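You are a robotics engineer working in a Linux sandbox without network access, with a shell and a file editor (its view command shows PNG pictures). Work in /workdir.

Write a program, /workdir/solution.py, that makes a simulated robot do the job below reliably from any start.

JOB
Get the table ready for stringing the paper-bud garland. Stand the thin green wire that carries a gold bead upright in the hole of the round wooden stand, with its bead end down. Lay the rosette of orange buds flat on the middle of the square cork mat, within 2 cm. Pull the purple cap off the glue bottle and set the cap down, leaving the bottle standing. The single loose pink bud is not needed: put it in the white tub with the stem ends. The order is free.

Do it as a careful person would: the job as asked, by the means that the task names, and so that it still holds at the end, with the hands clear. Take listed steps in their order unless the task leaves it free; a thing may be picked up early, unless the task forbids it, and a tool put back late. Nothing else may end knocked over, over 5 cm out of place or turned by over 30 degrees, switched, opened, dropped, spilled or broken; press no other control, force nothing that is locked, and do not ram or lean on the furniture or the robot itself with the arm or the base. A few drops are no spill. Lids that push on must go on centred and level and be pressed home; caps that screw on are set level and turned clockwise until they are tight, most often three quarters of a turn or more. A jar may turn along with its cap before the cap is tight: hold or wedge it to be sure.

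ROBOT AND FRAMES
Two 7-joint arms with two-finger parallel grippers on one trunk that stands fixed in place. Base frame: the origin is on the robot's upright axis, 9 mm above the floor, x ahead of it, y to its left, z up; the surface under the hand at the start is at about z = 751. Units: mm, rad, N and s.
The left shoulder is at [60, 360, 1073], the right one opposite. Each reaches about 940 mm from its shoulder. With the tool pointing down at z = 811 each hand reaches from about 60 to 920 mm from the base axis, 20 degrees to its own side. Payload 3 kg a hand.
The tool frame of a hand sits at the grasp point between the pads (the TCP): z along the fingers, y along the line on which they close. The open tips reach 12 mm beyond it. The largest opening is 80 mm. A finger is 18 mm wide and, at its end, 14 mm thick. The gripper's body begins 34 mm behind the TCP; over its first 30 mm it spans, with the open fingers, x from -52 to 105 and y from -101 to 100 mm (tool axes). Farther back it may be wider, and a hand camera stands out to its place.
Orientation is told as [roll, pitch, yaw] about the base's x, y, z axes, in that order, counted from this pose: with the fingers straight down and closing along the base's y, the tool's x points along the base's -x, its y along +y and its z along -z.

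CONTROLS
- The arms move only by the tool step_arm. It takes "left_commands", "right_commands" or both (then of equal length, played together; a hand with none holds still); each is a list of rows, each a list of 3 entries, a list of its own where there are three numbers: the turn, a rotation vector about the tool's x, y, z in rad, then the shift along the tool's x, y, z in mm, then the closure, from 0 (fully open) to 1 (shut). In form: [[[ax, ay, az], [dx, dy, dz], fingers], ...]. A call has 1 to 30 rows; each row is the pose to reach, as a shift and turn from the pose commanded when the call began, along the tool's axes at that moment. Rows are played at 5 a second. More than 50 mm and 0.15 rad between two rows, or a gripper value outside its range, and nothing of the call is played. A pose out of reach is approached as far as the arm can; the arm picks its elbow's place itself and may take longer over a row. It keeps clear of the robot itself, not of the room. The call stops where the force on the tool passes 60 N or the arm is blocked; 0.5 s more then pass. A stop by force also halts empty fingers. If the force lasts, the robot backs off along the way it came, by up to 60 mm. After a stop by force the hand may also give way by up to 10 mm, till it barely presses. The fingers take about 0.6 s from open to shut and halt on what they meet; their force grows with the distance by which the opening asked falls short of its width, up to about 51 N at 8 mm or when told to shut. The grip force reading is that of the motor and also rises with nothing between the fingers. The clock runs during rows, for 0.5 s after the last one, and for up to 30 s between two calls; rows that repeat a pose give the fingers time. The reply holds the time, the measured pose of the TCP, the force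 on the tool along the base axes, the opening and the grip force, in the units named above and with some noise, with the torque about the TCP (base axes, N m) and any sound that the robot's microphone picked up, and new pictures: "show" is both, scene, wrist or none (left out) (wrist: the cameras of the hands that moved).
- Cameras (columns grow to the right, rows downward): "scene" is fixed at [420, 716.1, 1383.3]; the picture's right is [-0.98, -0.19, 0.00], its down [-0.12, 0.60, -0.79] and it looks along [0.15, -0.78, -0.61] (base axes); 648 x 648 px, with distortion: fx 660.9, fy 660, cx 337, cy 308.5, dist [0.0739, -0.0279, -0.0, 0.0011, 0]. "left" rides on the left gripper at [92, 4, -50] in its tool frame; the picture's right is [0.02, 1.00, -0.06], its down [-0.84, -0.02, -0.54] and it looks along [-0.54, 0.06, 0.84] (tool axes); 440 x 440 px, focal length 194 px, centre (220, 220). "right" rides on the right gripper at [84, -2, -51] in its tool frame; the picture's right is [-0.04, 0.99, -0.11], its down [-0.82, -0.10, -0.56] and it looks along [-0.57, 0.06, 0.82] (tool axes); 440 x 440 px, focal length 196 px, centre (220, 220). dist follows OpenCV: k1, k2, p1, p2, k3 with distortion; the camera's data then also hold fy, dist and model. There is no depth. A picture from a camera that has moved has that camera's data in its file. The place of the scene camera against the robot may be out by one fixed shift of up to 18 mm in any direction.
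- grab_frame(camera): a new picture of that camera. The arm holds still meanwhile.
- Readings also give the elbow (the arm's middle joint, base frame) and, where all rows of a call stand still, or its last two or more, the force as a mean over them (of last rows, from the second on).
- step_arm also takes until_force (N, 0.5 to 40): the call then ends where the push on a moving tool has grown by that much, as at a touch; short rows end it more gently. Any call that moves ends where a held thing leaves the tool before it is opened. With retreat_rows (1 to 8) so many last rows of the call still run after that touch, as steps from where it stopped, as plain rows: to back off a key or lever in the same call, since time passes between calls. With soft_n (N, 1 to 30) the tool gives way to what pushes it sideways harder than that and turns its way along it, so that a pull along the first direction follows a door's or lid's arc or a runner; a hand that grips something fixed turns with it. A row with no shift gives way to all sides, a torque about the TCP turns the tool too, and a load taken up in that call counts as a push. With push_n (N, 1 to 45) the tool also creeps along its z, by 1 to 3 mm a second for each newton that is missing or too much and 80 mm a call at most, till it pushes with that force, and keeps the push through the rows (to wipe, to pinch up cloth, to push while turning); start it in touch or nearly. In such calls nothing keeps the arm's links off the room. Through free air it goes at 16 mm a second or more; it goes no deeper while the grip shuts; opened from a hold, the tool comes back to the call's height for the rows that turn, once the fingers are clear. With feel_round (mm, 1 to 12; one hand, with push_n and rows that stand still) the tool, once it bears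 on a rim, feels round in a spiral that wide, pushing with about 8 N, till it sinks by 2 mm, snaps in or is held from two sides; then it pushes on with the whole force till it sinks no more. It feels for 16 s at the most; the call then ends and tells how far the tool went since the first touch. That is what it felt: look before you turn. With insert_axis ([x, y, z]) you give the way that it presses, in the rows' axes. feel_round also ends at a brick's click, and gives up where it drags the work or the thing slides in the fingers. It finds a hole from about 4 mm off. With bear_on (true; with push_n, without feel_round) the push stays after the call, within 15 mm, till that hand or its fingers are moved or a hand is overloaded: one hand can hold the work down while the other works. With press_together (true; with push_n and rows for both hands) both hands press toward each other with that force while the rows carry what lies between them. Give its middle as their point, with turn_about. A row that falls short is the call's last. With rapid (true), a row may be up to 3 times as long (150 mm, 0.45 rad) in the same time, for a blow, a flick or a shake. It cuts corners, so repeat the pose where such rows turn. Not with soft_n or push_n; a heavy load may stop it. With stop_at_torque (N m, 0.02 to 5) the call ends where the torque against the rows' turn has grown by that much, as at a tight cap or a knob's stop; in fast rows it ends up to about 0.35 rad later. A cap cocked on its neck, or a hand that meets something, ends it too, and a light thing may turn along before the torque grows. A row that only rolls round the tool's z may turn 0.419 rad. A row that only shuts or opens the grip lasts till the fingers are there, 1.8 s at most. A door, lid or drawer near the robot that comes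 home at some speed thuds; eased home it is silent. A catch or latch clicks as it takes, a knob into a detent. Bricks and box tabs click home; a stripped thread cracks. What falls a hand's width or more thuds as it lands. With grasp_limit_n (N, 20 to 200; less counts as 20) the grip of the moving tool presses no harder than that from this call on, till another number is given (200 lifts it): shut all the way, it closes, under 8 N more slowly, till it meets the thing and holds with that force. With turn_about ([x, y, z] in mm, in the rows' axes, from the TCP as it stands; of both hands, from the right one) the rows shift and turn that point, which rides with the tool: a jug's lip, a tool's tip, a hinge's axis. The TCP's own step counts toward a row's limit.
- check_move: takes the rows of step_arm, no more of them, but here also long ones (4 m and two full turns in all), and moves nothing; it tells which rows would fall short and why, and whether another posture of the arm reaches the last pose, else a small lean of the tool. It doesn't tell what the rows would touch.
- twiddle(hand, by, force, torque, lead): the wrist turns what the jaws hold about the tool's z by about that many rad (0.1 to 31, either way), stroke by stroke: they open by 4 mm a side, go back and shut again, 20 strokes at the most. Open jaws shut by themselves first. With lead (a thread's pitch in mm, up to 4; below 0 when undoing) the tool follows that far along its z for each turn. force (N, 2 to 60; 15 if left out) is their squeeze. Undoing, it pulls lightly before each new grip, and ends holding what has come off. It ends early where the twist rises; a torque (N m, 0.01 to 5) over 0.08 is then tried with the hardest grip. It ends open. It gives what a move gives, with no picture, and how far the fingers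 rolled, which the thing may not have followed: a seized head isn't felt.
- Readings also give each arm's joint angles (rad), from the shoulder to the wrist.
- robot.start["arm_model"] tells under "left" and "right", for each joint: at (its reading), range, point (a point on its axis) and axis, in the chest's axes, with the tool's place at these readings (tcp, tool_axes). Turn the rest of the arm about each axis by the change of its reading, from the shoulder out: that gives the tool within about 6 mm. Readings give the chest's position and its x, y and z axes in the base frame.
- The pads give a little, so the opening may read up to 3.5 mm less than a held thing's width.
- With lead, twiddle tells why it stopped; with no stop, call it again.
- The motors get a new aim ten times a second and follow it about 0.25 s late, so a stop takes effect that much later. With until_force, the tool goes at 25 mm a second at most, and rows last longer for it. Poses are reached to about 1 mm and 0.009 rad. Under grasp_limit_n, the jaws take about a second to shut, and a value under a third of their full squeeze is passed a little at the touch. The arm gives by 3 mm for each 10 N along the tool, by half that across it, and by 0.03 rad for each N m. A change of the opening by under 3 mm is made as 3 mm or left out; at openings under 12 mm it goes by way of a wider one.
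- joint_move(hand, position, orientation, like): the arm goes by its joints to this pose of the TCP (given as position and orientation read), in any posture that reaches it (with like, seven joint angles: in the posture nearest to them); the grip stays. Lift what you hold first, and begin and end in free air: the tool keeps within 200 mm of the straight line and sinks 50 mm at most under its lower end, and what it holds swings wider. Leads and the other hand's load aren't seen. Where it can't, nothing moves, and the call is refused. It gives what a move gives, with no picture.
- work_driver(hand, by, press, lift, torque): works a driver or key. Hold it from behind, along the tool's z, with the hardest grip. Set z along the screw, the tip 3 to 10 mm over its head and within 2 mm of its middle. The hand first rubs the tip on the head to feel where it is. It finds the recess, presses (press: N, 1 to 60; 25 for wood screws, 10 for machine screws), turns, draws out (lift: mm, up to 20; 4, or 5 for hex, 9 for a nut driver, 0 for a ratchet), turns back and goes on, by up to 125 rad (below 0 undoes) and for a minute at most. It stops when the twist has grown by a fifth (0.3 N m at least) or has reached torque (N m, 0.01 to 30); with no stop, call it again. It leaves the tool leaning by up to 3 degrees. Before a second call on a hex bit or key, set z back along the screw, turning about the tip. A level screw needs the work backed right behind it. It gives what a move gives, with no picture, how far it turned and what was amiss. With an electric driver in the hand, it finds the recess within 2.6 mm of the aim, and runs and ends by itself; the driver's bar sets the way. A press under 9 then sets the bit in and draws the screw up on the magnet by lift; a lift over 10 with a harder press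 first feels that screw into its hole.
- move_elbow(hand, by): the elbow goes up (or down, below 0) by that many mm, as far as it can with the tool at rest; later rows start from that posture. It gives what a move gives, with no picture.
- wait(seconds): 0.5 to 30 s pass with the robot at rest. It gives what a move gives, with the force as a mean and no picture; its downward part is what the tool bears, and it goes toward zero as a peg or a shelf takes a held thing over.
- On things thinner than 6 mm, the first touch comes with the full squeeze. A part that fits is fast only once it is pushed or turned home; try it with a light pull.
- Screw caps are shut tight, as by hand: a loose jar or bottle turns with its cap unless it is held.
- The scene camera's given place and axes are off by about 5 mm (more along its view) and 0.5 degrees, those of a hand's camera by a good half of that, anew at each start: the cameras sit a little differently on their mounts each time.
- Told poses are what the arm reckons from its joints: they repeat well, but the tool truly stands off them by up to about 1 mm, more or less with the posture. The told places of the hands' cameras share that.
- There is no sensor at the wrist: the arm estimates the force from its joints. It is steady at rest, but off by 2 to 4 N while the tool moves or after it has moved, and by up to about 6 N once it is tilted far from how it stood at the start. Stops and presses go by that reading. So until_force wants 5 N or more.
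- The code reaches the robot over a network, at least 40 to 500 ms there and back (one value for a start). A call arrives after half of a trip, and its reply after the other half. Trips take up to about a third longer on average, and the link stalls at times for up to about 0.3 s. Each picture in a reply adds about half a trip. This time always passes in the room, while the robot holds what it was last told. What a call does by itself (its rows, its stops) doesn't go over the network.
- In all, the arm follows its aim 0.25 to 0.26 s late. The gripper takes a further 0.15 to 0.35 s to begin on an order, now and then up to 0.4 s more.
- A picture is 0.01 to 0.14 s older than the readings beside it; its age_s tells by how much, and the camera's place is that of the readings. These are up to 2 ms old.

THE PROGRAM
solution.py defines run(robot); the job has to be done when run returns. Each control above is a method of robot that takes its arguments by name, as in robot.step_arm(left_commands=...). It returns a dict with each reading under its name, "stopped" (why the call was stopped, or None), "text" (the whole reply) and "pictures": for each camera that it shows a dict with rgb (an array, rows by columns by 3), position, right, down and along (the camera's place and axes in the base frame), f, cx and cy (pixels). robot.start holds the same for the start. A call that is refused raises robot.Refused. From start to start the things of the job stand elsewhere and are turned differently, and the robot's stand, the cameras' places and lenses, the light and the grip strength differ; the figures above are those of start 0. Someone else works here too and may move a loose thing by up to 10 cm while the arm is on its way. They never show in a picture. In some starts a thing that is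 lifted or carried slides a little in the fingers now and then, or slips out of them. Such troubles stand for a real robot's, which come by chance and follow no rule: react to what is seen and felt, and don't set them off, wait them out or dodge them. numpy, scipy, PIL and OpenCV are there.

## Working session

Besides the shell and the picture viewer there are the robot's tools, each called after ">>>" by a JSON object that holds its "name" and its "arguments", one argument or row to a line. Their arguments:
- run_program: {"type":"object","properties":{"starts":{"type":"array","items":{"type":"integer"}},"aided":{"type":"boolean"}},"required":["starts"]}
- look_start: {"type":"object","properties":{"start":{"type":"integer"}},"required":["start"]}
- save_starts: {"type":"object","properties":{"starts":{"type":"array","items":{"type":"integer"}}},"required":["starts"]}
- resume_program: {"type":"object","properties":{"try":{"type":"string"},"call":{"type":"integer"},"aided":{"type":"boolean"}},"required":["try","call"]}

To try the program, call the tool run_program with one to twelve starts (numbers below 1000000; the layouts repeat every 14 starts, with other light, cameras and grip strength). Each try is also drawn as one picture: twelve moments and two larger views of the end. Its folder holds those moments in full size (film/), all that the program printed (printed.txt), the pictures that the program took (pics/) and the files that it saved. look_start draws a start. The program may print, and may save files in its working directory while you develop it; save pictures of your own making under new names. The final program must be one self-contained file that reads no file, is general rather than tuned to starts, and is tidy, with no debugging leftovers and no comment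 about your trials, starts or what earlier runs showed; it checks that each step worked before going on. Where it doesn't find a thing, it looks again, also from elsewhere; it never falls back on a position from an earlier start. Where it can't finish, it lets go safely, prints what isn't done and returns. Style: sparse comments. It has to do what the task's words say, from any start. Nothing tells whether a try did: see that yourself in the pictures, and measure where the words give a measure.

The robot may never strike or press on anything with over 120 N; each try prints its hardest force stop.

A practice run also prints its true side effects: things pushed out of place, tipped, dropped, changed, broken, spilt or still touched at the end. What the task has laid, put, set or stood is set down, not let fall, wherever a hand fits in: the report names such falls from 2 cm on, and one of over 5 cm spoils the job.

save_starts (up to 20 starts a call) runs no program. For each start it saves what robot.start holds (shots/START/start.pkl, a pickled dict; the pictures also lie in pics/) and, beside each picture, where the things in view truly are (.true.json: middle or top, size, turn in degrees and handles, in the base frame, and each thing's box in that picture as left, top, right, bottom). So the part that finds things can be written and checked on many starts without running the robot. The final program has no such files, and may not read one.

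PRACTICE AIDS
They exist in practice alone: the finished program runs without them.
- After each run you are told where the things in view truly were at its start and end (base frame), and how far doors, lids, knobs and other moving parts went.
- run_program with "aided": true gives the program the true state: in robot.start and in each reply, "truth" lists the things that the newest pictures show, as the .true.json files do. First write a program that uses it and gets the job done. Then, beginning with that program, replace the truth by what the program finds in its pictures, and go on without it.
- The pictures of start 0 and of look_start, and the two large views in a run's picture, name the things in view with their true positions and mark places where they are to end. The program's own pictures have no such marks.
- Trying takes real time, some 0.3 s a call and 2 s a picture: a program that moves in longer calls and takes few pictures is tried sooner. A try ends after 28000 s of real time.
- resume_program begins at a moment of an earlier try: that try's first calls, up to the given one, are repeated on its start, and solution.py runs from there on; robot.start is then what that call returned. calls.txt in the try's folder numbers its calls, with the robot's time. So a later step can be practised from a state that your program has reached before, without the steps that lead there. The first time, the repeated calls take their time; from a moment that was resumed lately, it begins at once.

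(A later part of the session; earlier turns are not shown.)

```bash
cd /workdir && cat dev/src/g_job.py | sed -n '421,900p'
```

```text
            if not self.holds(arm):
                raise Slip('the bottle has left the fingers')
            if not obstacles.highest(xy, xy, BOTTLE_RADIUS):
                arm.load.refuge = there
                if norm(self.collar_in_picture(arm) - seat) > 3:
                    break
        height = self.touch_down(arm, there, min(lift, 20), 6)
        if height is None or height > 14:
            raise Trouble('the bottle did not come down where it should')
        arm.open(GRASPS['bottle'].opening, gently=True)
        arm.move(there.raised(95), 20)
        if norm(self.confirm('bottle', arm).xy - xy) < 4:
            self.things['bottle'].xy = xy
        if norm(xy - goal) > 1:
            raise Slip('the bottle slid in the fingers')

    def move_bottle_aside(self, plans):
        self.need('bottle')
        points = np.vstack([stack(plan.route).place(HAND_POINTS).reshape(-1, 3) for plan in plans]
                           + [plan.arm.chain.link_points(plan.start[None])[0] for plan in plans])
        points = points[points[:, 2] < self.table + BOTTLE_TOP + 60]
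        spots, costs = self.bottle_spots()
        distances = cKDTree(points[:, :2]).query(spots)[0]
        costs = np.where(distances > 70, costs + 20 * ramp(distances, 130, 70), np.inf)
        totals = {k: costs[k] + plan.cost for k in np.argsort(costs)[:8]
                  if np.isfinite(costs[k]) and (plan := self.carrying_plan(spots[k]))}
        if not totals:
            raise Trouble('there is no room to move the bottle aside')
        self.carry_bottle(spots[min(totals, key=totals.get)])

    def bottle_is_home(self):
        return self.bottle_home is None or norm(self.things['bottle'].xy - self.bottle_home) < 20

    def return_bottle(self):
        self.need('bottle')
        spots, _ = self.scene.free_spots(self.scene.obstacles('bottle'), BOTTLE_RADIUS + 4, 1)
        offsets = norm(spots - self.bottle_home)
        for k in np.argsort(offsets)[:(offsets < 42).sum():12]:
            if self.carrying_plan(spots[k]):
                self.bottle_home = spots[k]
                return self.carry_bottle(spots[k])
        raise Trouble('the place of the bottle is not to be reached')

    # The cap

    def uncapping_plan(self, spots, costs):
        """One hand holds the bottle from its own side, the other pulls the cap up from across."""
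        obstacles, plans = self.scene.obstacles('bottle'), []
        for holder in self.arms:
            options = list(product(range(len(spots)), (-85, -70, -100, -55, -115, -40)))
            holds, pulls = [], []
            for k, yaw in options:
                hold = tool(at(spots[k], self.table + BODY_HOLD), yaw * holder.outward, 85, 180).backed(2)
                pull = tool(at(spots[k], self.table + CAP_HOLD), yaw * holder.outward + 180, 25)
                holds.append([hold.backed(60).raised(110), hold.backed(60), hold])
                pulls.append([pull.backed(40).raised(30), pull, pull.raised(PULL)])
            plans.append(choose([costs[k] + abs(yaw + 85) / 10 for k, yaw in options],
                                Leg(holder, holds, obstacles, 80),
                                Leg(self.other(holder), pulls, obstacles, PULL_OPENING)))
        return cheapest(plans)

    def cap_rest_plan(self, arm, *poses):
        spots, costs = self.scene.free_spots(self.scene.obstacles(), 36)
        off_way = cKDTree(np.linspace(self.things['bottle'].xy, self.bottle_home, 30)).query(spots)[0]
        costs += 60 * ramp(off_way, 90, 45)
        for kind in self.things.keys() & {'wire', 'stand'}:
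            costs += 40 * ramp(norm(spots - self.things[kind].xy), 190, 120)
        return self.rest_plan(arm, 'cap', spots, costs, poses)

    def rest_cap(self, arm, plan):
        if not self.holds(arm):
            raise Slip('the cap did not stay in the fingers')
        self.travel(arm, plan.start, CARRY)
        self.set_down(arm, plan.route[-1], (-8, 20))
        self.things['cap'] = Thing('cap', plan.route[-1].position[:2], fallen=len(plan.legs) > 1)
        self.placed.add('cap')

    def cap_is_on(self, arm):
        view = self.scene.look(arm)
        axis = at(self.things['bottle'].xy, self.table) + np.outer(np.arange(112, 122), UP)
        return view.read(view.violet, axis[:, None] + at(circles(1.5, 4)[0], 0.)).mean() > .5

    def cap_is_down(self):
        return 'cap' in self.placed and not self.things['cap'].fallen

    def fetch_cap(self):
        """Stands up a cap that has fallen; where there is no room for that, lays it where there is."""
        self.need('cap')
        slant = self.things['cap'].fallen and cheapest(self.slant_plan(arm, 'cap') for arm in self.arms)
        if slant and slant.cost < 46:
            arm = slant.arm
            self.pick('cap', arm, self.slant_plan)
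            poses = [seated((CAP_LENGTH / 2 + 1) * UP, 0, -CAP_STANDING_LEAN, CAP_SEAT)]
        else:
            arm = self.able_arm('cap', self.grasp_plan)
            cap = self.pick('cap', arm, self.grasp_plan)
            poses = [arm.load.refuge.moved(-at(cap.xy, self.table + cap.base))]
            poses += [seated(CAP_RADIUS * UP, cap.yaw, CAP_TAKING_LEAN, CAP_SEAT)] * cap.fallen
        self.rest_cap(arm, self.cap_rest_plan(arm, *poses))

    def uncap(self):
        if self.cap_off:
            return self.fetch_cap()
        self.need('bottle')

        def in_place():
            return self.uncapping_plan([self.things['bottle'].xy], [0])

        plan = in_place()
        if not plan:
            spots, costs = self.bottle_spots()
            costs += norm(spots - HANDY_PLACE) / 10
            order = np.argsort(costs)[:150]
            plan = self.uncapping_plan(spots[order], costs[order])
            if not plan:
                raise Trouble('there is no room to hold the bottle')
            self.carry_bottle(plan.legs[1].routes[plan.option][1].position[:2])
        plan, route = self.approach('bottle', in_place, 2, HOVER + 50)
        holder, puller = plan.arm, self.other(plan.arm)
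        if self.bottle_home is None:
            self.bottle_home = self.things['bottle'].xy
        if self.failures['cap'] and not self.cap_is_on(holder):
            return self.note_cap_off()
        holder.move(route[-1], 10, until_force=10)
        if not 30 < holder.shut(FULL_GRIP) < 44:
            raise Trouble('the fingers did not shut on the bottle')
        across = holder.pose.axes[:2, 1]
        centre = self.things['bottle'].xy
        self.things['bottle'] = replace(self.things['bottle'],
                                        xy=centre + across * (across @ (holder.pose.position[:2] - centre)))
        rest = self.pull_cap(holder, puller, plan)
        holder.feel(-8 * UP)
        holder.open(gently=True)
        self.withdraw(holder)
        self.park(holder)
        self.rest_cap(puller, rest)

    def note_cap_off(self):
        self.cap_off = True
        self.scene.sought.append('cap')

    def pull_cap(self, holder, puller, plan):
        hover, grip, _ = plan.legs[1].routes[plan.option]
        shift = at(self.things['bottle'].xy - grip.position[:2], 0.)
        puller.opening = PULL_OPENING
        self.travel(puller, plan.postures[1][0], HOVER + 50)
        puller.move(hover.moved(shift))
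        puller.move(grip.moved(shift), 8, until_force=10)
        if not 5 < puller.shut(FULL_GRIP) < 15:
            raise Trouble('the fingers did not shut on the cap')
        rest = self.cap_rest_plan(puller, Pose((CAP_HOLD - CAP_PROFILE[0][1]) * UP, grip.axes))
        puller.nudge(PULL * UP, 2)
        if self.cap_is_on(holder):
            raise Trouble('the cap did not come off')
        self.note_cap_off()
        puller.load = Load('cap', GRASPS['cap'].points, rest.route[-1], rest.start)
        puller.nudge(-48 * unit(at(grip.axes[:, 2], 0.)))
        return rest

    # The wire

    def threading_plan(self, arm, *ignored):
        stand, costs, routes = self.things['stand'], [], []
        radial = bearing(stand.xy - arm.chain.shoulder[:2])
        for swing in range(-120, 121, 8):
            pose = upright(at(stand.xy, self.table + STAND_TOP), radial + swing)
            routes.append([pose.moved(turn('z', radial + swing) @ shift)
                           for shift in ((-50, 20, 50), (-24, 10, 12), (0, 0, 0), (0, 0, -THREAD_DEPTH))])
            costs.append(abs(swing) / 20)

        def plan(penalty, *more):
            obstacles = self.scene.obstacles('stand', *ignored, *more)
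            return choose(np.add(costs, penalty), Leg(arm, routes, obstacles, WIRE_RELEASE, STRETCHED))

        # The height of clutter is only guessed, and the hand comes down on it by feel.
        return plan(0) or plan(100, 'clutter')

    def overreach(self, xy):
        return min(norm(at(xy, self.table + STAND_TOP) - arm.chain.shoulder) for arm in self.arms) - THREAD_REACH

    def cane_plan(self, arm, kind, *ignored):
        return self.slant_plan(arm, kind, *ignored, holds=['cane'])

    def askew_plan(self, arm, kind, *ignored):
        turns = np.add.outer((0, 180), (0, -22, 22, -44, 44)).ravel()
        return self.slant_plan(arm, kind, *ignored, holds=['wire', 'cane', 'bead'], turns=turns)

    def lay_wire_anew(self):
        """Takes the bead from whatever side it can, and lays the wire where there is room all round it."""
        arm = self.able_arm('wire', self.askew_plan)
        wire = self.pick('wire', arm, self.askew_plan)
        line = at(wire.xy + np.outer(WIRE_RUN, heading(wire.yaw)), self.table + wire.base)
        bead = at(wire.xy, line[0, 2] + BEAD_RADIUS)
        arm.load.points = arm.load.refuge.local(line)
        poses = [arm.load.refuge] + [seated(bead, wire.yaw, *SLANTS[hold][1:]) for hold in ('wire', 'cane')]
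        spots, costs = self.scene.free_spots(self.scene.obstacles(), WIRE_LENGTH / 2 - 10)
        costs = 3 * costs + norm(spots - HANDY_PLACE) / 6
        plan = self.rest_plan(arm, 'wire', spots, costs, [pose.moved(-line.mean(0)) for pose in poses])
        self.travel(arm, plan.start, CARRY)
        self.set_down(arm, plan.route[-1])

    def drawing_plan(self, arm, *ignored):
        """The wire's long end reaches aslant behind the stand and pushes it square to its own length."""
        start, costs, routes = self.things['stand'].xy, [], []
        radial, obstacles = bearing(start - arm.chain.shoulder[:2]), self.scene.obstacles('stand', *ignored)
        for side, swing in product((-1, 1), range(16, 49, 4)):
            yaw = radial + side * swing
            push = at(heading(yaw + side * 90), 0.)
            goals = start + np.outer(np.arange(8, STROKE + 1, 2), push[:2])
            goal = next((xy for xy in goals if self.overreach(xy) < -5), goals[-1])
            cost = norm(goal - self.stand_home) + 4 * max(self.overreach(goal), 0)
            cost += 25 * (obstacles.highest(start, goal, STAND_RADIUS - 6) > SCRAP_HEIGHT)
            for dip in (0, 8, 16):
                touch = at(start, self.table + STAND_TOP / 2) - STAND_RADIUS * push
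                pose = seated(touch, yaw + 180, dip - CANE_LEAN, CANE_TOUCH)
                beside = pose.moved(-9 * push)
                routes.append([beside.moved(at(-20 * heading(radial), 45.)), beside, pose.moved(at(goal - start, 0.))])
                costs.append(cost + dip / 3 + obstacles.tip_hazard(stack(routes[-1]).place(CANE_POINTS)).sum())
        return choose(costs, Leg(arm, routes, obstacles, 2 * BEAD_RADIUS, STRETCHED))

    def draw_stand_nearer(self):
        """Slides the stand the little way that it takes to reach its hole, with the wire as a cane."""
        if self.stand_home is None:
            self.stand_home = self.things['stand'].xy
        arm = self.able_arm('wire', self.cane_plan, self.drawing_plan)
        self.pick('wire', arm, self.cane_plan)
        arm.load.points = CANE_POINTS
        for _ in range(MOST_STROKES):
            _, (_, beside, drawn) = self.approach('stand', lambda: self.drawing_plan(arm), 1, CARRY)
            arm.move(beside, 5, until_force=8)
            arm.move(drawn, 3)
            arm.nudge(8 * unit(beside.position - drawn.position))
            arm.move(arm.pose.raised(45), 15)
            if not self.holds(arm):
                raise Slip('the wire has left the fingers')
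            if self.overreach(self.confirm('stand', arm).xy) < 1:
                return self.let_go(arm)
        raise Trouble('the stand does not come nearer')

    def stand_wire(self):
        self.need('wire', 'stand')
        far = self.overreach(self.things['stand'].xy) > 3
        taking, using = (self.cane_plan, self.drawing_plan) if far else (self.slant_plan, self.threading_plan)
        if able := [arm for arm in self.arms if using(arm, 'wire', 'bottle')]:
            direct = cheapest(taking(arm, 'wire', 'bottle') for arm in able)
            askew = cheapest(self.askew_plan(arm, 'wire', 'bottle') for arm in self.arms)
            if askew and (self.things['wire'].fallen or not direct or direct.cost > askew.cost + 80):
                return self.lay_wire_anew()
        if far:
            return self.draw_stand_nearer()
        arm = self.able_arm('wire', self.slant_plan, self.threading_plan)
        self.pick('wire', arm, self.slant_plan)
        _, route = self.approach('stand', lambda: self.threading_plan(arm), 1, CARRY)
        self.thread(arm, route[1], route[2])
        arm.nudge(1.3 * UP)
        arm.open(WIRE_RELEASE, gently=True)
        arm.move(arm.pose.backed(45), 10)
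        self.placed.add('wire')
        for _ in range(2):
            self.wire_seen_up = shows_wire_standing(self.scene.look(arm), self.table, self.things['stand'])
            if self.wire_seen_up:
                return self.withdraw(arm)
            arm.nudge(12 * (arm.pose.axes[:, 1] + UP))
        raise Trouble('the wire does not stand')

    def wire_stands(self):
        return self.wire_seen_up and 'wire' in self.placed - self.scene.seen

    def wire_tip(self, arm, view):
        pose = arm.pose
        found = self.holds(arm) and find_held_wire(view, pose.position + pose.axes @ BEAD_SEAT, pose.axes @ WIRE_WAY)
        if not found or found[1] @ -UP < np.cos(np.radians(MOST_WIRE_TILT)):
            arm.missed.append(pose)
            raise Slip('the wire has slipped in the fingers')
        return found[0]

    def tip_and_hole(self, arm, beside):
        for shift in (0, 20, -8):
            arm.move(beside.moved(shift * np.cross(unit(at(beside.axes[:, 2], 0.)), UP)), 15)
            view = self.scene.look(arm)
            tip, hole = self.wire_tip(arm, view), find_hole(view, self.table, self.things['stand'])
            if hole is not None:
                self.things['stand'].xy = hole
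                return tip, hole
        arm.missed.append(beside)
        raise Trouble('the hole is not to be seen')

    def thread(self, arm, beside, pose):
        """Sets the tip over the hole by eye, and probes round that place until it sinks in."""
        for offset in PROBES:
            tip, hole = self.tip_and_hole(arm, beside)
            arm.settle(arm.pose.moved(at(hole + offset - tip[:2], 0.)))
            arm.feel(UP * (pose.position[2] - THREAD_DEPTH - 4 - arm.pose.position[2]))
            depth = pose.position[2] - arm.pose.position[2]
            if depth > 7:
                self.wire_tip(arm, self.scene.look(arm))
                return
            arm.nudge(max(depth + 10, 6) * UP)
        raise Trouble('the wire does not find the hole')

    # The whole

    def put_back(self, arm):
        load = arm.load
        if load.kind == 'bottle':
            arm.move(load.refuge.raised(max(arm.pose.position[2] - load.refuge.position[2], 8)), 9)
        else:
            arm.move(arm.pose.raised(25), 12)
            self.travel(arm, arm.chain.solve(load.refuge.raised(45), load.joints), CARRY)
        self.touch_down(arm, load.refuge, 8 if load.kind == 'bottle' else 25, 10)

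    def let_go(self, arm, right_here=False):
        """Sets down what the hand still holds, and brings it clear."""
        if arm.load and self.holds(arm):
            if right_here:
                arm.feel(UP * (self.table - arm.pose.position[2]))
            else:
                self.put_back(arm)
        elif arm.load:
            self.things[arm.load.kind] = Thing(arm.load.kind, arm.pose.position[:2], score=0, fallen=True)
        if arm.load or arm.pose.position[2] < self.table + HOVER + 20:
            arm.open(min(arm.gap + 30, 80), gently=True)
            self.withdraw(arm)

    def recover(self):
        self.link.call(self.link.robot.wait, seconds=1)
        for arm in sorted(self.arms, key=lambda arm: (bool(arm.load), -arm.pose.position[2])):
            for right_here in (False, False, True, True):
                with suppress(Trouble):
                    self.let_go(arm, right_here)
                    if self.other(arm).load:
                        self.park(arm)
                    break

    def do(self):
        steps = {
            'bud': ('put the pink bud in the tub', self.bud_is_away, lambda: self.transfer('bud', 'tub')),
            'rosette': ('lay the rosette on the mat', self.rosette_is_laid, lambda: self.transfer('rosette', 'mat')),
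            'cap': ('pull the cap off and set it down', self.cap_is_down, self.uncap),
            'wire': ('stand the wire in its hole', self.wire_stands, self.stand_wire),
            'bottle': ('put the bottle back', self.bottle_is_home, self.return_bottle),
        }
        for _ in range(MOST_ROUNDS):
            kind, name = 'table', 'look over the table'
            try:
                self.survey(*(() if self.scene.ground else (NEAR, OUTWARD, FAR, INWARD)))
                kind = next((kind for kind, (_, done, _) in steps.items()
                             if self.failures[kind] < MOST_TRIES and not done()), None)
                if not kind:
                    break
                name, _, step = steps[kind]
                step()
            except (Trouble, ValueError, cv2.error) as trouble:
                print(f'Could not {name}: {trouble}.')
                self.failures[kind] += SLIP_WEIGHT if isinstance(trouble, Slip) else 1
                self.recover()
                if self.failures['table'] >= MOST_TRIES:
                    break
        undone = [name for name, done, _ in steps.values() if not done()]
        print('Not done: ' + '; '.join(undone) + '.' if undone else 'The table is ready.')


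def run(robot):
    Job(robot).do()
```

```bash
cd /workdir && cat dev/src/c_find.py dev/src/f_scene.py
```

```text
# ---------------------------------------------------------------- finding the things

FINE_YAWS = np.arange(0, 360, .5)


@dataclass
class Thing:
    kind: str
    xy: np.ndarray
    yaw: float = 0.
    base: float = 0.
    score: float = 1.
    fallen: bool = False
    view: View = field(default=None, repr=False)

    def agrees(self, other):
        parallel = not self.fallen or abs(heading(self.yaw) @ heading(other.yaw)) > .9
        return norm(self.xy - other.xy) < 25 and self.fallen == other.fallen and parallel

    def covers(self, xy, size):
        return (abs((xy - self.xy) @ turn('z', self.yaw)[:2, :2]) < np.divide(size, 2)).all(-1)


def bed(view, xy, known):
    """The height and the colour of what a small thing would lie on at that place."""
    if 'tub' in known and known['tub'].covers(xy, np.subtract(TUB_SIZE, 8)):
        return TUB_FLOOR, np.maximum(view.pale, view.blue)
    if 'mat' in known and known['mat'].covers(xy, MAT_SIDE + 6):
        return MAT_TOP, np.maximum(view.warm, view.blue)
    return 0, view.blue


def corner_yaw(view, xy, z, folds, radius):
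    cover = view.read(view.solid, at(xy + circles(radius + np.array([-4, 0, 4]), 72), z)).mean(0)
    return -np.degrees(np.angle(np.fft.fft(cover)[folds])) / folds


def last_known(kind, known):
    return [(known[kind].xy, known[kind].yaw)] if kind in known else []


def find_mat(view, table, known):
    shape, z = np.vstack([slab((MAT_SIDE, MAT_SIDE), height) for height in (0, MAT_TOP)]), table + MAT_TOP
    guesses = [(xy, corner_yaw(view, xy, z, 4, 58) + 45) for xy in view.islands(z, 40, 62)]
    for xy, yaw in guesses + last_known('mat', known):
        if view.read(view.warm, at(xy + circles((33, 40)), z)).mean() > .45:
            xy, yaw, score = view.fit([(shape, view.solid)], xy, table, yaw)
            yield Thing('mat', xy, yaw, 0, score)


def find_tub(view, table, known):
    """Its shaded walls may look like the cloth. Cloth beside both long sides tells it from a wider tray."""
    rim, z = slab(TUB_SIZE, TUB_TOP, 12), table + TUB_TOP
    shape = np.vstack([rim, slab(np.subtract(TUB_SIZE, 22), 0, 12)])
    flank = square(1, 7) * (8, 48) + (TUB_SIZE[0] / 2 + 15, 0)
    guesses = [(xy, corner_yaw(view, xy, z, 2, 66) + 90) for xy in view.islands(z - 8, 42, 74)]
    for xy, yaw in guesses + last_known('tub', known):
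        if view.read(view.pale, at(xy + circles((15, 25, 35)), z)).mean() > .5:
            xy, yaw, _ = whole = view.fit([(shape, view.solid)], xy, table, yaw, (18, 14, 8, 4, 3))
            xy, yaw, score = max(whole, view.fit([(rim, view.pale)], xy, table, yaw), key=lambda fit: fit[2])
            cloth = view.read(view.blue, at([flank, -flank], 0.) @ turn('z', -yaw) + at(xy, z)).mean(1).min()
            yield Thing('tub', xy, yaw, 0, score * (.6 + .4 * ramp(cloth, .03, .15)))


def find_stand(view, table, known):
    shape = lathe(((STAND_RADIUS, 0), (STAND_RADIUS, STAND_TOP)))
    for xy in view.islands(table + STAND_TOP / 2, 28, 48) + [xy for xy, _ in last_known('stand', known)]:
        xy, _, score = view.fit([(shape, view.solid)], xy, table)
        top = at(xy + circles((10, 16, 22, 28)), table + STAND_TOP)
        light = view.read(view.light, top)
        plain = np.mean(abs(light - np.median(light)) < .25 * np.median(light))
        yield Thing('stand', xy, 0, 0, score * ramp(plain, .4, .8) * (.7 + .3 * view.read(view.warm, top).mean()))


def find_bottle(view, table, known):
    for top, height in ((COLLAR_PROFILE + CAP_PROFILE, 103), (COLLAR_PROFILE, 96)):
        parts = [(lathe(BODY_PROFILE), view.solid), (lathe(top), view.violet)]
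        for middle, _ in view.spots(view.violet, table + height, 100, 1200):
            xy, _, score = view.fit(parts, view.on_plane(middle, table + height), table, reaches=(8, 5, 3))
            yield Thing('bottle', xy, 0, 0, score)


def likeness(outline, pixels):
    """How well two convex shapes in a picture cover each other, whatever their place and size."""
    hulls = []
    for points in (outline, (pixels[:, None] + circles(.4, 4)).reshape(-1, 2)):
        hull = cv2.convexHull(points.astype(np.float32))
        area, x, y = (cv2.moments(hull)[k] + 1e-6 for k in ('m00', 'm10', 'm01'))
        hulls.append(((hull - [x / area, y / area]) * 100 / np.sqrt(area)).astype(np.float32))
    return cv2.intersectConvexConvex(*hulls)[0] / 100 ** 2


def find_cap(view, table, known):
    """A cap that is off its bottle; if it lies, the yaw points toward its open end."""
    shape = lathe(CAP_PROFILE) - (BOTTLE_TOP - CAP_LENGTH / 2) * UP
    for middle, pixels in view.spots(view.violet, table + CAP_RADIUS, 50, 420):
        colour = ramp(sample(view.purple, pixels).mean(), .05, .25)
        base, ground = bed(view, view.on_plane(middle, table + CAP_RADIUS), known)
        if 'bottle' in known:
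            axis = at(known['bottle'].xy, table) + np.outer(np.arange(0, BOTTLE_TOP, 8), UP) - view.origin
            if norm(np.cross(axis, view.ray(middle))).min() < BOTTLE_RADIUS + 2:
                continue
        for fallen, height, yaws in ((False, CAP_LENGTH / 2, [0]), (True, CAP_RADIUS, range(0, 360, 5))):
            z = table + base + height
            xy = view.on_plane(middle, z)
            laid = shape @ turn('y', 90 * fallen)
            fit, yaw = max((likeness(view.project(laid @ turn('z', -yaw) + at(xy, z)), pixels), yaw) for yaw in yaws)
            fit += .04 * (fallen == ('cap' in known and known['cap'].fallen))
            around = view.read(ground, at(xy + circles((18, 22)), z)).mean()
            yield Thing('cap', xy, yaw, base, colour * ramp(around, .1, .6) * ramp(fit, .5, 1), fallen)


def rosette_on_cloth(view, xy, z):
    """Goes by the ring of orange heads round the dark stems: place, yaw, score."""
    for span in (7, 1.6):
        places = xy + square(span, 9)
        red, _, blue = view.read(view.rgb, at(places[:, None, None] + circles((11, 14, 17, 21, 23, 25), 64), z)).T
        rings = (red - blue)[:, 3:].mean(1) - (red + blue)[:, :3].mean(1)
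        waves = np.fft.fft(rings, axis=0)[8] / 64
        best = abs(waves).argmax()
        xy = places[best]
    yaw = -np.degrees(np.angle(waves[best])) / 8
    orange = view.read(view.warm, at(xy + np.multiply.outer((21.5, 23.5), heading(yaw + np.arange(8) * 45)), z))
    even = abs(waves[best]) / (rings[:, best].std() + 5)
    return xy, yaw, ramp(orange.mean(), .15, .5) * ramp(even, .2, .5)


def rosette_on_cork(view, xy, z):
    """Goes by the green star, as the heads hardly show on cork: place, yaw, score."""
    greenness = (view.rgb[..., 1] - view.rgb[..., 0]) / (view.rgb[..., :2].sum(2) + 10)
    radii = np.sqrt(np.linspace(2, 21 ** 2, 16))
    for _ in range(4):
        patch = xy + circles(radii, 64)
        star = view.read(greenness, at(patch, z)) - np.median(view.read(greenness, at(xy + circles((28, 31)), z)))
        xy = np.average(patch.reshape(-1, 2), 0, star.clip(1e-6).ravel())
    yaw = -np.degrees(np.angle(np.fft.fft(star[radii > 9].mean(0))[8])) / 8
    cork = view.read(view.warm, at(xy + circles((24, 27)), z)).mean()
    return xy, yaw, ramp(star[radii < 15].mean(), .03, .09) * ramp(cork, .6, .9)


def find_rosette(view, table, known):
    """The yaw points along one of its eight buds."""
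    green = cv2.GaussianBlur(view.read(view.green, at(GRID.xy, table + 6)), (0, 0), 9 / GRID.step)
    for cells in blobs((green >= cv2.dilate(green, disc(5))) & (green > .05)):
        middle = GRID.corner + GRID.step * cells.mean(0)
        base, ground = bed(view, middle, known)
        z = table + base + ROSETTE_TOP / 2
        if view.read(ground, at(middle + circles((34, 38)), z)).mean() < .3:
            continue
        for reader in (rosette_on_cloth, rosette_on_cork)[:1 + (base == MAT_TOP)]:
            xy, yaw, score = reader(view, middle, z)
            around = view.read(ground, at(xy + circles((32, 36)), z)).mean()
            yield Thing('rosette', xy, yaw, base, score * ramp(around, .3, .7))


def apart_from_rosette(xy, known):
    return 'rosette' not in known or norm(xy - known['rosette'].xy) > ROSETTE_RADIUS + 6


def find_bud(view, table, known):
    """The place is that of the head, the yaw points along the stem."""
    yaws = np.arange(0, 360, 4.)
    for middle, _ in view.spots(view.pink, table + BUD_RADIUS, 8, 160):
        base, ground = bed(view, view.on_plane(middle, table + BUD_RADIUS), known)
        z = table + base + BUD_RADIUS
        xy = view.on_plane(middle, z)
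        colours = view.read(view.rgb, at(xy + circles((1, 9, 11, 13, 15, 17, 19, 21), len(yaws)), z))
        red, green, blue = colours.transpose(2, 0, 1) / (colours.max(-1) + 10)
        magenta, stem = (red + blue) / 2 - green, (green - np.maximum(red, blue))[1:].mean(0)
        head = magenta[0].mean() - np.percentile(magenta[1], 85)
        stem -= np.maximum(np.roll(stem, 8), np.roll(stem, -8))
        yaw = bearing(np.maximum(stem - .6 * stem.max(), 0) @ heading(yaws))
        around = view.read(ground, at(xy + circles((11, 15, 20)), z)).mean()
        score = ramp(head, .04, .14) * ramp(stem.max(), .04, .12) * ramp(around, .5, .8)
        score *= ramp(view.read(view.warm, at(xy + circles((.5, 2)), z)).mean(), .7, .3)
        yield Thing('bud', xy, yaw, base, score * apart_from_rosette(xy, known))


def thin_lines(view, image, bead, first, last):
    """How clearly a thin dark line runs toward the bead, between those distances from it, at each of the yaws."""
    run = np.arange(first, last, 2.)
    line = at(bead[:2] - circles(run, len(FINE_YAWS)), bead[2] - run[:, None] * WIRE_SLOPE)
    side = at(heading(FINE_YAWS + 90), 0.) * (1.5 + 1.7 * view.pixel_size(bead))
    left, centre, right = (view.read(image, line + k * side) for k in (-1, 0, 1))
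    dips = np.clip((np.minimum(left, right) - centre) / (centre + 40), -.1, .15).mean(0)
    return ndimage.gaussian_filter1d(dips - np.median(dips), 1, mode='wrap')


def wires_on_cloth(view, table, known):
    z = table + BEAD_RADIUS
    for middle, _ in view.spots(view.gold, z, 20, 200):
        xy = view.on_plane(middle, z)
        dips = thin_lines(view, view.rgb[..., 2], at(xy, z), WIRE_STUB + 4, WIRE_LENGTH - WIRE_STUB - 6)
        yaw = FINE_YAWS[dips.argmax()]
        line = xy - np.outer(np.arange(30, 62, 2), heading(yaw))
        side = heading(yaw + 90) * (1.5 + 1.7 * view.pixel_size(at(xy, z)))
        around = view.read(view.blue, at(xy + circles((11, 15)), z)).mean()
        along = view.read(view.blue, at([line + side, line - side], z)).mean()
        shine = view.read(view.warm, at(xy + circles((1, 3)), z)).mean()
        score = ramp(dips.max(), .008, .035) * ramp(around, .5, .85) * ramp(along, .4, .8) * ramp(shine, 0, .2)
        yield Thing('wire', xy, yaw, 0, score * apart_from_rosette(xy, known))


def fallen_wires(view, table, known):
    """Wires on any ground near the last known place: a warm patch of strong contrast, with a line through it."""
    last, end = known['wire'], WIRE_LENGTH - WIRE_STUB
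    places = (last.xy + square(150, 201)).reshape(201, 201, 2)
    light, warm = (view.read(image, at(places, table + BEAD_RADIUS)) for image in (view.light, view.warm))
    usual = cv2.medianBlur(light.astype(np.uint8), 17)
    odd = cv2.GaussianBlur(abs(light - usual) / (usual + 30.), (0, 0), 2.2) * cv2.GaussianBlur(warm, (0, 0), 1.5)
    odd *= (odd >= cv2.dilate(odd, disc(3))) & (norm(places - last.xy) < (30 if last.score else 150))
    odd *= apart_from_rosette(places, known)
    not_green = view.rgb[..., ::2].max(2)
    for k in np.argsort(-odd, None)[:min(12, np.count_nonzero(odd > .08))]:
        pixel = view.project(at(places.reshape(-1, 2)[k], table + BEAD_RADIUS))
        base, _ = bed(view, view.on_plane(pixel, table + MAT_TOP + BEAD_RADIUS), known)
        z = table + base + BEAD_RADIUS
        xy = view.on_plane(pixel, z)
        stub, shaft, beyond = (thin_lines(view, not_green, at(xy, z), *stretch)
                               for stretch in ((2 - WIRE_STUB, -8), (10, end - 2), (end + 6, end + 26)))
        dips = shaft + .25 * stub - .4 * beyond.clip(0)
        score = .74 * np.tanh(36 * dips.max() * np.sqrt(odd.flat[k]))
        yield Thing('wire', xy, FINE_YAWS[dips.argmax()], base, score, fallen=True)


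def find_wire(view, table, known):
    """The place is that of the bead, the yaw points from the far end toward it."""
    found = list(wires_on_cloth(view, table, known))
    if 'wire' in known and view.origin[2] < table + 235 and not any(wire.score > .45 for wire in found):
        return sorted(fallen_wires(view, table, known), key=lambda wire: wire.score)[-1:]
    return found


def find_hole(view, table, stand):
    """The place of the dark spot with wood all round it in the middle of the stand; None if the wire hides it."""
    places = stand.xy + square(7, 57)
    rings = at(places[:, None, None] + circles((.5, 1.2, 2.5, 4.5), 12), table + STAND_TOP)
    red, green = view.read(view.rgb[..., 0], rings), view.read(view.green, rings)
    dark = 1 - red[:, :2].mean((1, 2)) / (np.percentile(red[:, 3] + 255 * green[:, 3], 20, axis=1) + 1)
    dark *= green[:, :2].mean((1, 2)) < .15
    if dark.max() < .35 or green[dark.argmax(), 2].max() > .4:
        return None
    return np.average(places, 0, (dark - .7 * dark.max()).clip(0) * (norm(places - places[dark.argmax()]) < 3))


def find_held_wire(view, bead, way):
    """The tip of the wire in the fingers and the way toward it, or None; bead and way say what is expected.

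    The long end runs up the picture, and its width tells how close to the camera it passes.
    """
    red, green, blue = cv2.split(view.rgb)
    root = bead - BEAD_LENGTH / 2 * way
    column, row = view.project(root)

    def pixels(start, slope, rise):
        return np.stack(np.broadcast_arrays(start + slope * rise, row - rise), -1)

    starts, slopes = column + np.arange(-10, 10, .5), np.arange(-.7, .7, .007)
    cover = sample(view.green, pixels(starts[:, None, None], slopes[:, None], np.arange(20, row - 4, 4))).mean(-1)
    i, k = np.unravel_index(cover.argmax(), cover.shape)
    start, slope, rises = starts[i], slopes[k], np.arange(20, row - 2)
    top = rises[np.cumsum(sample(view.green, pixels(start, slope, rises)) - .6).argmax()]
    if top < .4 * row:
        return None
    into_green = np.tanh(3 * cv2.Sobel(cv2.blur(view.green, (5, 5)), cv2.CV_32F, 1, 0))
    contrast = into_green * norm(cv2.Sobel(view.rgb, cv2.CV_32F, 1, 0))
    for _ in range(2):
        starts, slopes = start + np.arange(-3, 3, .1), slope + np.arange(-.16, .16, .0005)
        ridge = sample(green - np.maximum(red, blue), pixels(starts[:, None], slope, np.arange(15, 45))).mean(1)
        start, sides = starts[ndimage.gaussian_filter1d(ridge, 10, mode='nearest').argmax()], []
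        for side in (-1, 1):
            edge = sample(-side * contrast, pixels(start + 1.4 * side, slopes[:, None], np.arange(top / 3, top - 2)))
            sides.append((start + 1.4 * side, slopes[edge.mean(1).argmax()]))
        slope = (sides[0][1] + sides[1][1]) / 2

    left, right, middle = (view.ray(pixels(*line, .75 * top)) for line in (*sides, (start, slope)))
    width = norm(unit(np.cross(left, way)) - unit(np.cross(right, way)))
    upper = view.origin + middle * WIRE_WIDTH / max(width, .01) / norm(np.cross(middle, way))
    rays = view.ray(pixels(start, slope, np.arange(-11, 11, .25)))
    roots = view.origin + rays * (((root - view.origin) @ way) / (rays @ way))[:, None]
    ahead = unit(roots[-1] - roots[0])
    rings = roots[:, None] + (circles((3.1, 5, 6.6)) @ [ahead, np.cross(way, ahead)])[:, None]
    face, rim, beyond = view.read(np.log(red + 20), rings)
    root = roots[np.argmax(np.percentile(face - rim, 35, axis=1) + .3 * (beyond - rim)[:, np.arange(-4, 5)].mean(1))]
    way = unit(root - upper)
    return root + (WIRE_STUB + BEAD_LENGTH / 2) * way, way


def shows_wire_standing(view, table, stand):
    slopes = at(square(.16, 65), 1.)
    lines = at(stand.xy, table + STAND_TOP) + slopes[:, None, None] * np.linspace(82, 112, 32)[:, None]
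    return view.read(view.green, lines).mean(1).max() > .55


@dataclass
class Kind:
    finder: callable
    outline: np.ndarray
    height: int
    margin: int = 2
    symmetry: int = 0
    middle: float = None


KINDS = {
    'mat': Kind(find_mat, slab((MAT_SIDE, MAT_SIDE), 0)[:, :2], MAT_TOP + 1, symmetry=90, middle=MAT_TOP / 2),
    'tub': Kind(find_tub, slab(TUB_SIZE, 0, 12)[:, :2], TUB_TOP + 2, symmetry=180),
    'stand': Kind(find_stand, circles(STAND_RADIUS)[0], STAND_TOP + 2, middle=STAND_TOP / 2),
    'bottle': Kind(find_bottle, circles(BOTTLE_RADIUS)[0], BOTTLE_TOP + 8, margin=8),
    'rosette': Kind(find_rosette, circles(ROSETTE_RADIUS)[0], 15, symmetry=45, middle=ROSETTE_TOP / 2),
    'bud': Kind(find_bud, np.array([[-3., 0], [26, 0]]), 9, margin=5, symmetry=360, middle=BUD_RADIUS),
    'wire': Kind(find_wire, np.array([[WIRE_STUB, 0.], [WIRE_STUB - WIRE_LENGTH, 0]]), 13, 6, 360, BEAD_RADIUS),
    'cap': Kind(find_cap, circles(10)[0], CAP_LENGTH + 2),
    'standing wire': Kind(None, circles(8)[0], WIRE_LENGTH + 20, margin=8),
}


# ---------------------------------------------------------------- keeping track of the table

# Where the left hand looks from: x, y, height over the table, yaw, lean. The right hand mirrors it.
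NEAR, FAR = (520, 190, 270, 0, -20), (720, 170, 350, 0, -5)
OUTWARD, INWARD = (600, 210, 250, 70, -15), (600, 180, 250, -85, -10)
CLOSE_IN, OUTER, FAR_INWARD = (400, 170, 230, 0, -20), (560, 400, 260, 0, -10), (740, 170, 340, -50, -5)
PARKED = (390, 500, 320, 0, 0)


class Scene:
    """The height of the table and the places of the things, as the hands' cameras show them."""

    def __init__(self, link, arms):
        self.link, self.arms = link, arms
        self.table, self.felt = ROUGH_TABLE_HEIGHT, False
        self.mounts = {arm.side: np.zeros(6) for arm in arms}
        self.marks, self.things, self.ground = [], {}, None
        self.seen, self.placed = set(), set()
        self.sought = ['mat', 'tub', 'stand', 'bottle', 'rosette', 'bud', 'wire']

    def station(self, arm, x, y, height, yaw, lean):
        return tool((x, y * arm.outward, self.table + height), yaw * arm.outward, lean)

    def look(self, arm):
        picture = self.link.robot.grab_frame(camera=arm.side)['pictures'][arm.side]
        return View(picture, arm.side, self.mounts[arm.side])

    def go_both(self, station):
        goals = {arm: self.station(arm, *station) for arm in self.arms}
        count = max(len(arm.line(goal, 45)) for arm, goal in goals.items())
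        rows = {arm: arm.line(goal, 45, count) for arm, goal in goals.items()}
        stopped = self.link.play({arm: r + r[-1:] for arm, r in rows.items()})
        if stopped:
            raise Trouble(f'the hands {stopped}')

    def survey(self, stations):
        """Looks over the whole table with both hands and leaves them parked."""
        views = []
        for station in stations:
            self.go_both(station)
            views += [self.look(arm) for arm in self.arms]
        self.go_both(PARKED)
        if not self.marks:
            self.marks = [(s.kind, s.view, s.view.project(at(s.xy, self.table + KINDS[kind].middle)))
                          for kind in self.sought if KINDS[kind].middle
                          for s in self.sightings(kind, views) if s.score > .75]
            self.calibrate()
            for view in views:
                view.remount(self.mounts[view.side])
        self.seen = {kind for kind in self.sought if self.locate(kind, views)}
        self.ground = Ground(views, self.table, [self.things[kind] for kind in self.seen])

    def calibrate(self):
        """Finds how the cameras sit on their brackets and the height of the table, from the things seen by both."""
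        kinds = sorted({kind for kind, _, _ in self.marks})
        places = [np.median([view.on_plane(pixel, self.table + KINDS[k].middle)
                             for k, view, pixel in self.marks if k == kind], 0) for kind in kinds]

        def misfit(guess):
            mounts, table = dict(zip(self.mounts, guess[:12].reshape(2, 6) * MOUNT_SPREAD)), guess[12]
            places = dict(zip(kinds, guess[13:].reshape(-1, 2)))
            for view in {view for _, view, _ in self.marks}:
                view.remount(mounts[view.side])
            errors = [view.project(at(places[kind], table + KINDS[kind].middle)) - pixel
                      for kind, view, pixel in self.marks]
            return np.r_[np.ravel(errors) / .4, guess[:12], (table - self.table) / (.2 if self.felt else 30)]

        best = least_squares(misfit, np.r_[np.zeros(12), self.table, np.ravel(places)], loss='soft_l1', f_scale=1.5).x
        self.mounts = dict(zip(self.mounts, best[:12].reshape(2, 6) * MOUNT_SPREAD))
        if not self.felt:
            self.table = best[12]

    def note_touch(self, height):
        if not self.felt or abs(height - self.table) < 3:
            first, self.table, self.felt = not self.felt, height, True
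            if first:
                self.calibrate()

    def sightings(self, kind, views, within=np.inf):
        """The sightings, one from each picture, of the place that the pictures support best."""
        centre = self.things[kind].xy if kind in self.things else np.zeros(2)
        found = [replace(s, view=view) for view in views for s in KINDS[kind].finder(view, self.table, self.things)
                 if s.score > .3 and norm(s.xy - centre) < within]
        found.sort(key=lambda s: s.score)
        groups = [list({s.view: s for s in found if s.agrees(lead)}.values()) for lead in found if lead.score > .45]
        return max(groups, key=lambda group: sum(s.score ** 3 for s in group), default=[])

    def is_at(self, kind, xy):
        return kind in self.things and norm(self.things[kind].xy - xy) < 25

    def locate(self, kind, views, within=np.inf):
        group = self.sightings(kind, views, within)
        strayed = group and kind in self.placed and not self.is_at(kind, group[0].xy)
        if not group or len(views) > 1 and sum(s.score for s in group) < (1.5 if strayed else .75):
            return None
        weights = [s.score ** 3 / s.view.pixel_size(at(s.xy, self.table)) ** 2 for s in group]
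        best = group[np.argmax(weights)]
        self.things[kind] = replace(best, xy=np.average([s.xy for s in group], 0, weights))
        return self.things[kind]

    def check(self, kind, arm):
        """Finds the thing anew from where the hand is, and notices if the bottle has been moved."""
        view = self.look(arm)
        if kind != 'bottle' and 'bottle' in self.things:
            for bottle in self.sightings('bottle', [view], 150):
                if bottle.score > .6 and norm(bottle.xy - self.things['bottle'].xy) > 12:
                    self.things['bottle'] = bottle
        return self.locate(kind, [view], 150)

    def obstacles(self, *ignored, wire_up=False):
        things = [thing for thing in self.things.values() if thing.kind not in ignored]
        if 'wire' in self.placed or wire_up and 'stand' in self.things:
            things.append(replace(self.things['stand'], kind='standing wire'))
        return Obstacles(self.ground, self.table, things, SCRAP_HEIGHT if 'clutter' in ignored else CLUTTER_HEIGHT)

    def free_spots(self, obstacles, radius, step=5):
        """Places on the cloth with that much room round them, and a cost for being cramped or hard to reach."""
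        room = obstacles.room[::step, ::step]
        spots, room = GRID.xy[::step, ::step][room > radius], room[room > radius]
        reach = np.minimum(*(norm(spots - arm.chain.shoulder[:2]) for arm in self.arms))
        return spots, 16 * ramp(room, radius + 40, radius) + 50 * (ramp(reach, 420, 300) + ramp(reach, 700, 830))
```

```bash
cd /workdir && cat dev/src/x_drop.py dev/src/x_debug.py 2>/dev/null || ls dev dev/src
```

```text
dev:
crop.py
data.py
drops.py
drops2.py
e_ros.py
ed.py
ev1.py
ev2.py
ev_all.py
ev_cap.py
ev_check.py
ev_fallen.py
ev_flat.py
ev_held.py
ev_held2.py
ev_hole.py
ev_margin.py
ev_peck.py
ev_stand.py
ev_stray.py
ev_surv.py
fake.py
gmap.py
grounds.pkl
held.pkl
holes.py
jumps.py
kin.py
layouts.pkl
lib0.py
lib1.py
lint.py
load.py
mk.py
mk_drop.py
mk_held.py
mkres.py
mont.py
moves.py
offline.py
pecks.py
pics.py
ros_g.py
ros_w.py
src
src_048
src_053
sum.py
t1.py
t2.py
t3.py
t_bot.py
t_rel.py
tab.py
tab2.py
tr.sh
why.py
x_cap.py
x_debug.py
x_draw.py
x_drop.py
x_e.py
x_geo.py
x_jm.py
x_reach.py
x_survey.py
x_thr.py
x_wire.py

dev/src:
a_base.py
b_view.py
c_find.py
d_arm.py
e_plan.py
f_scene.py
g_job.py
```

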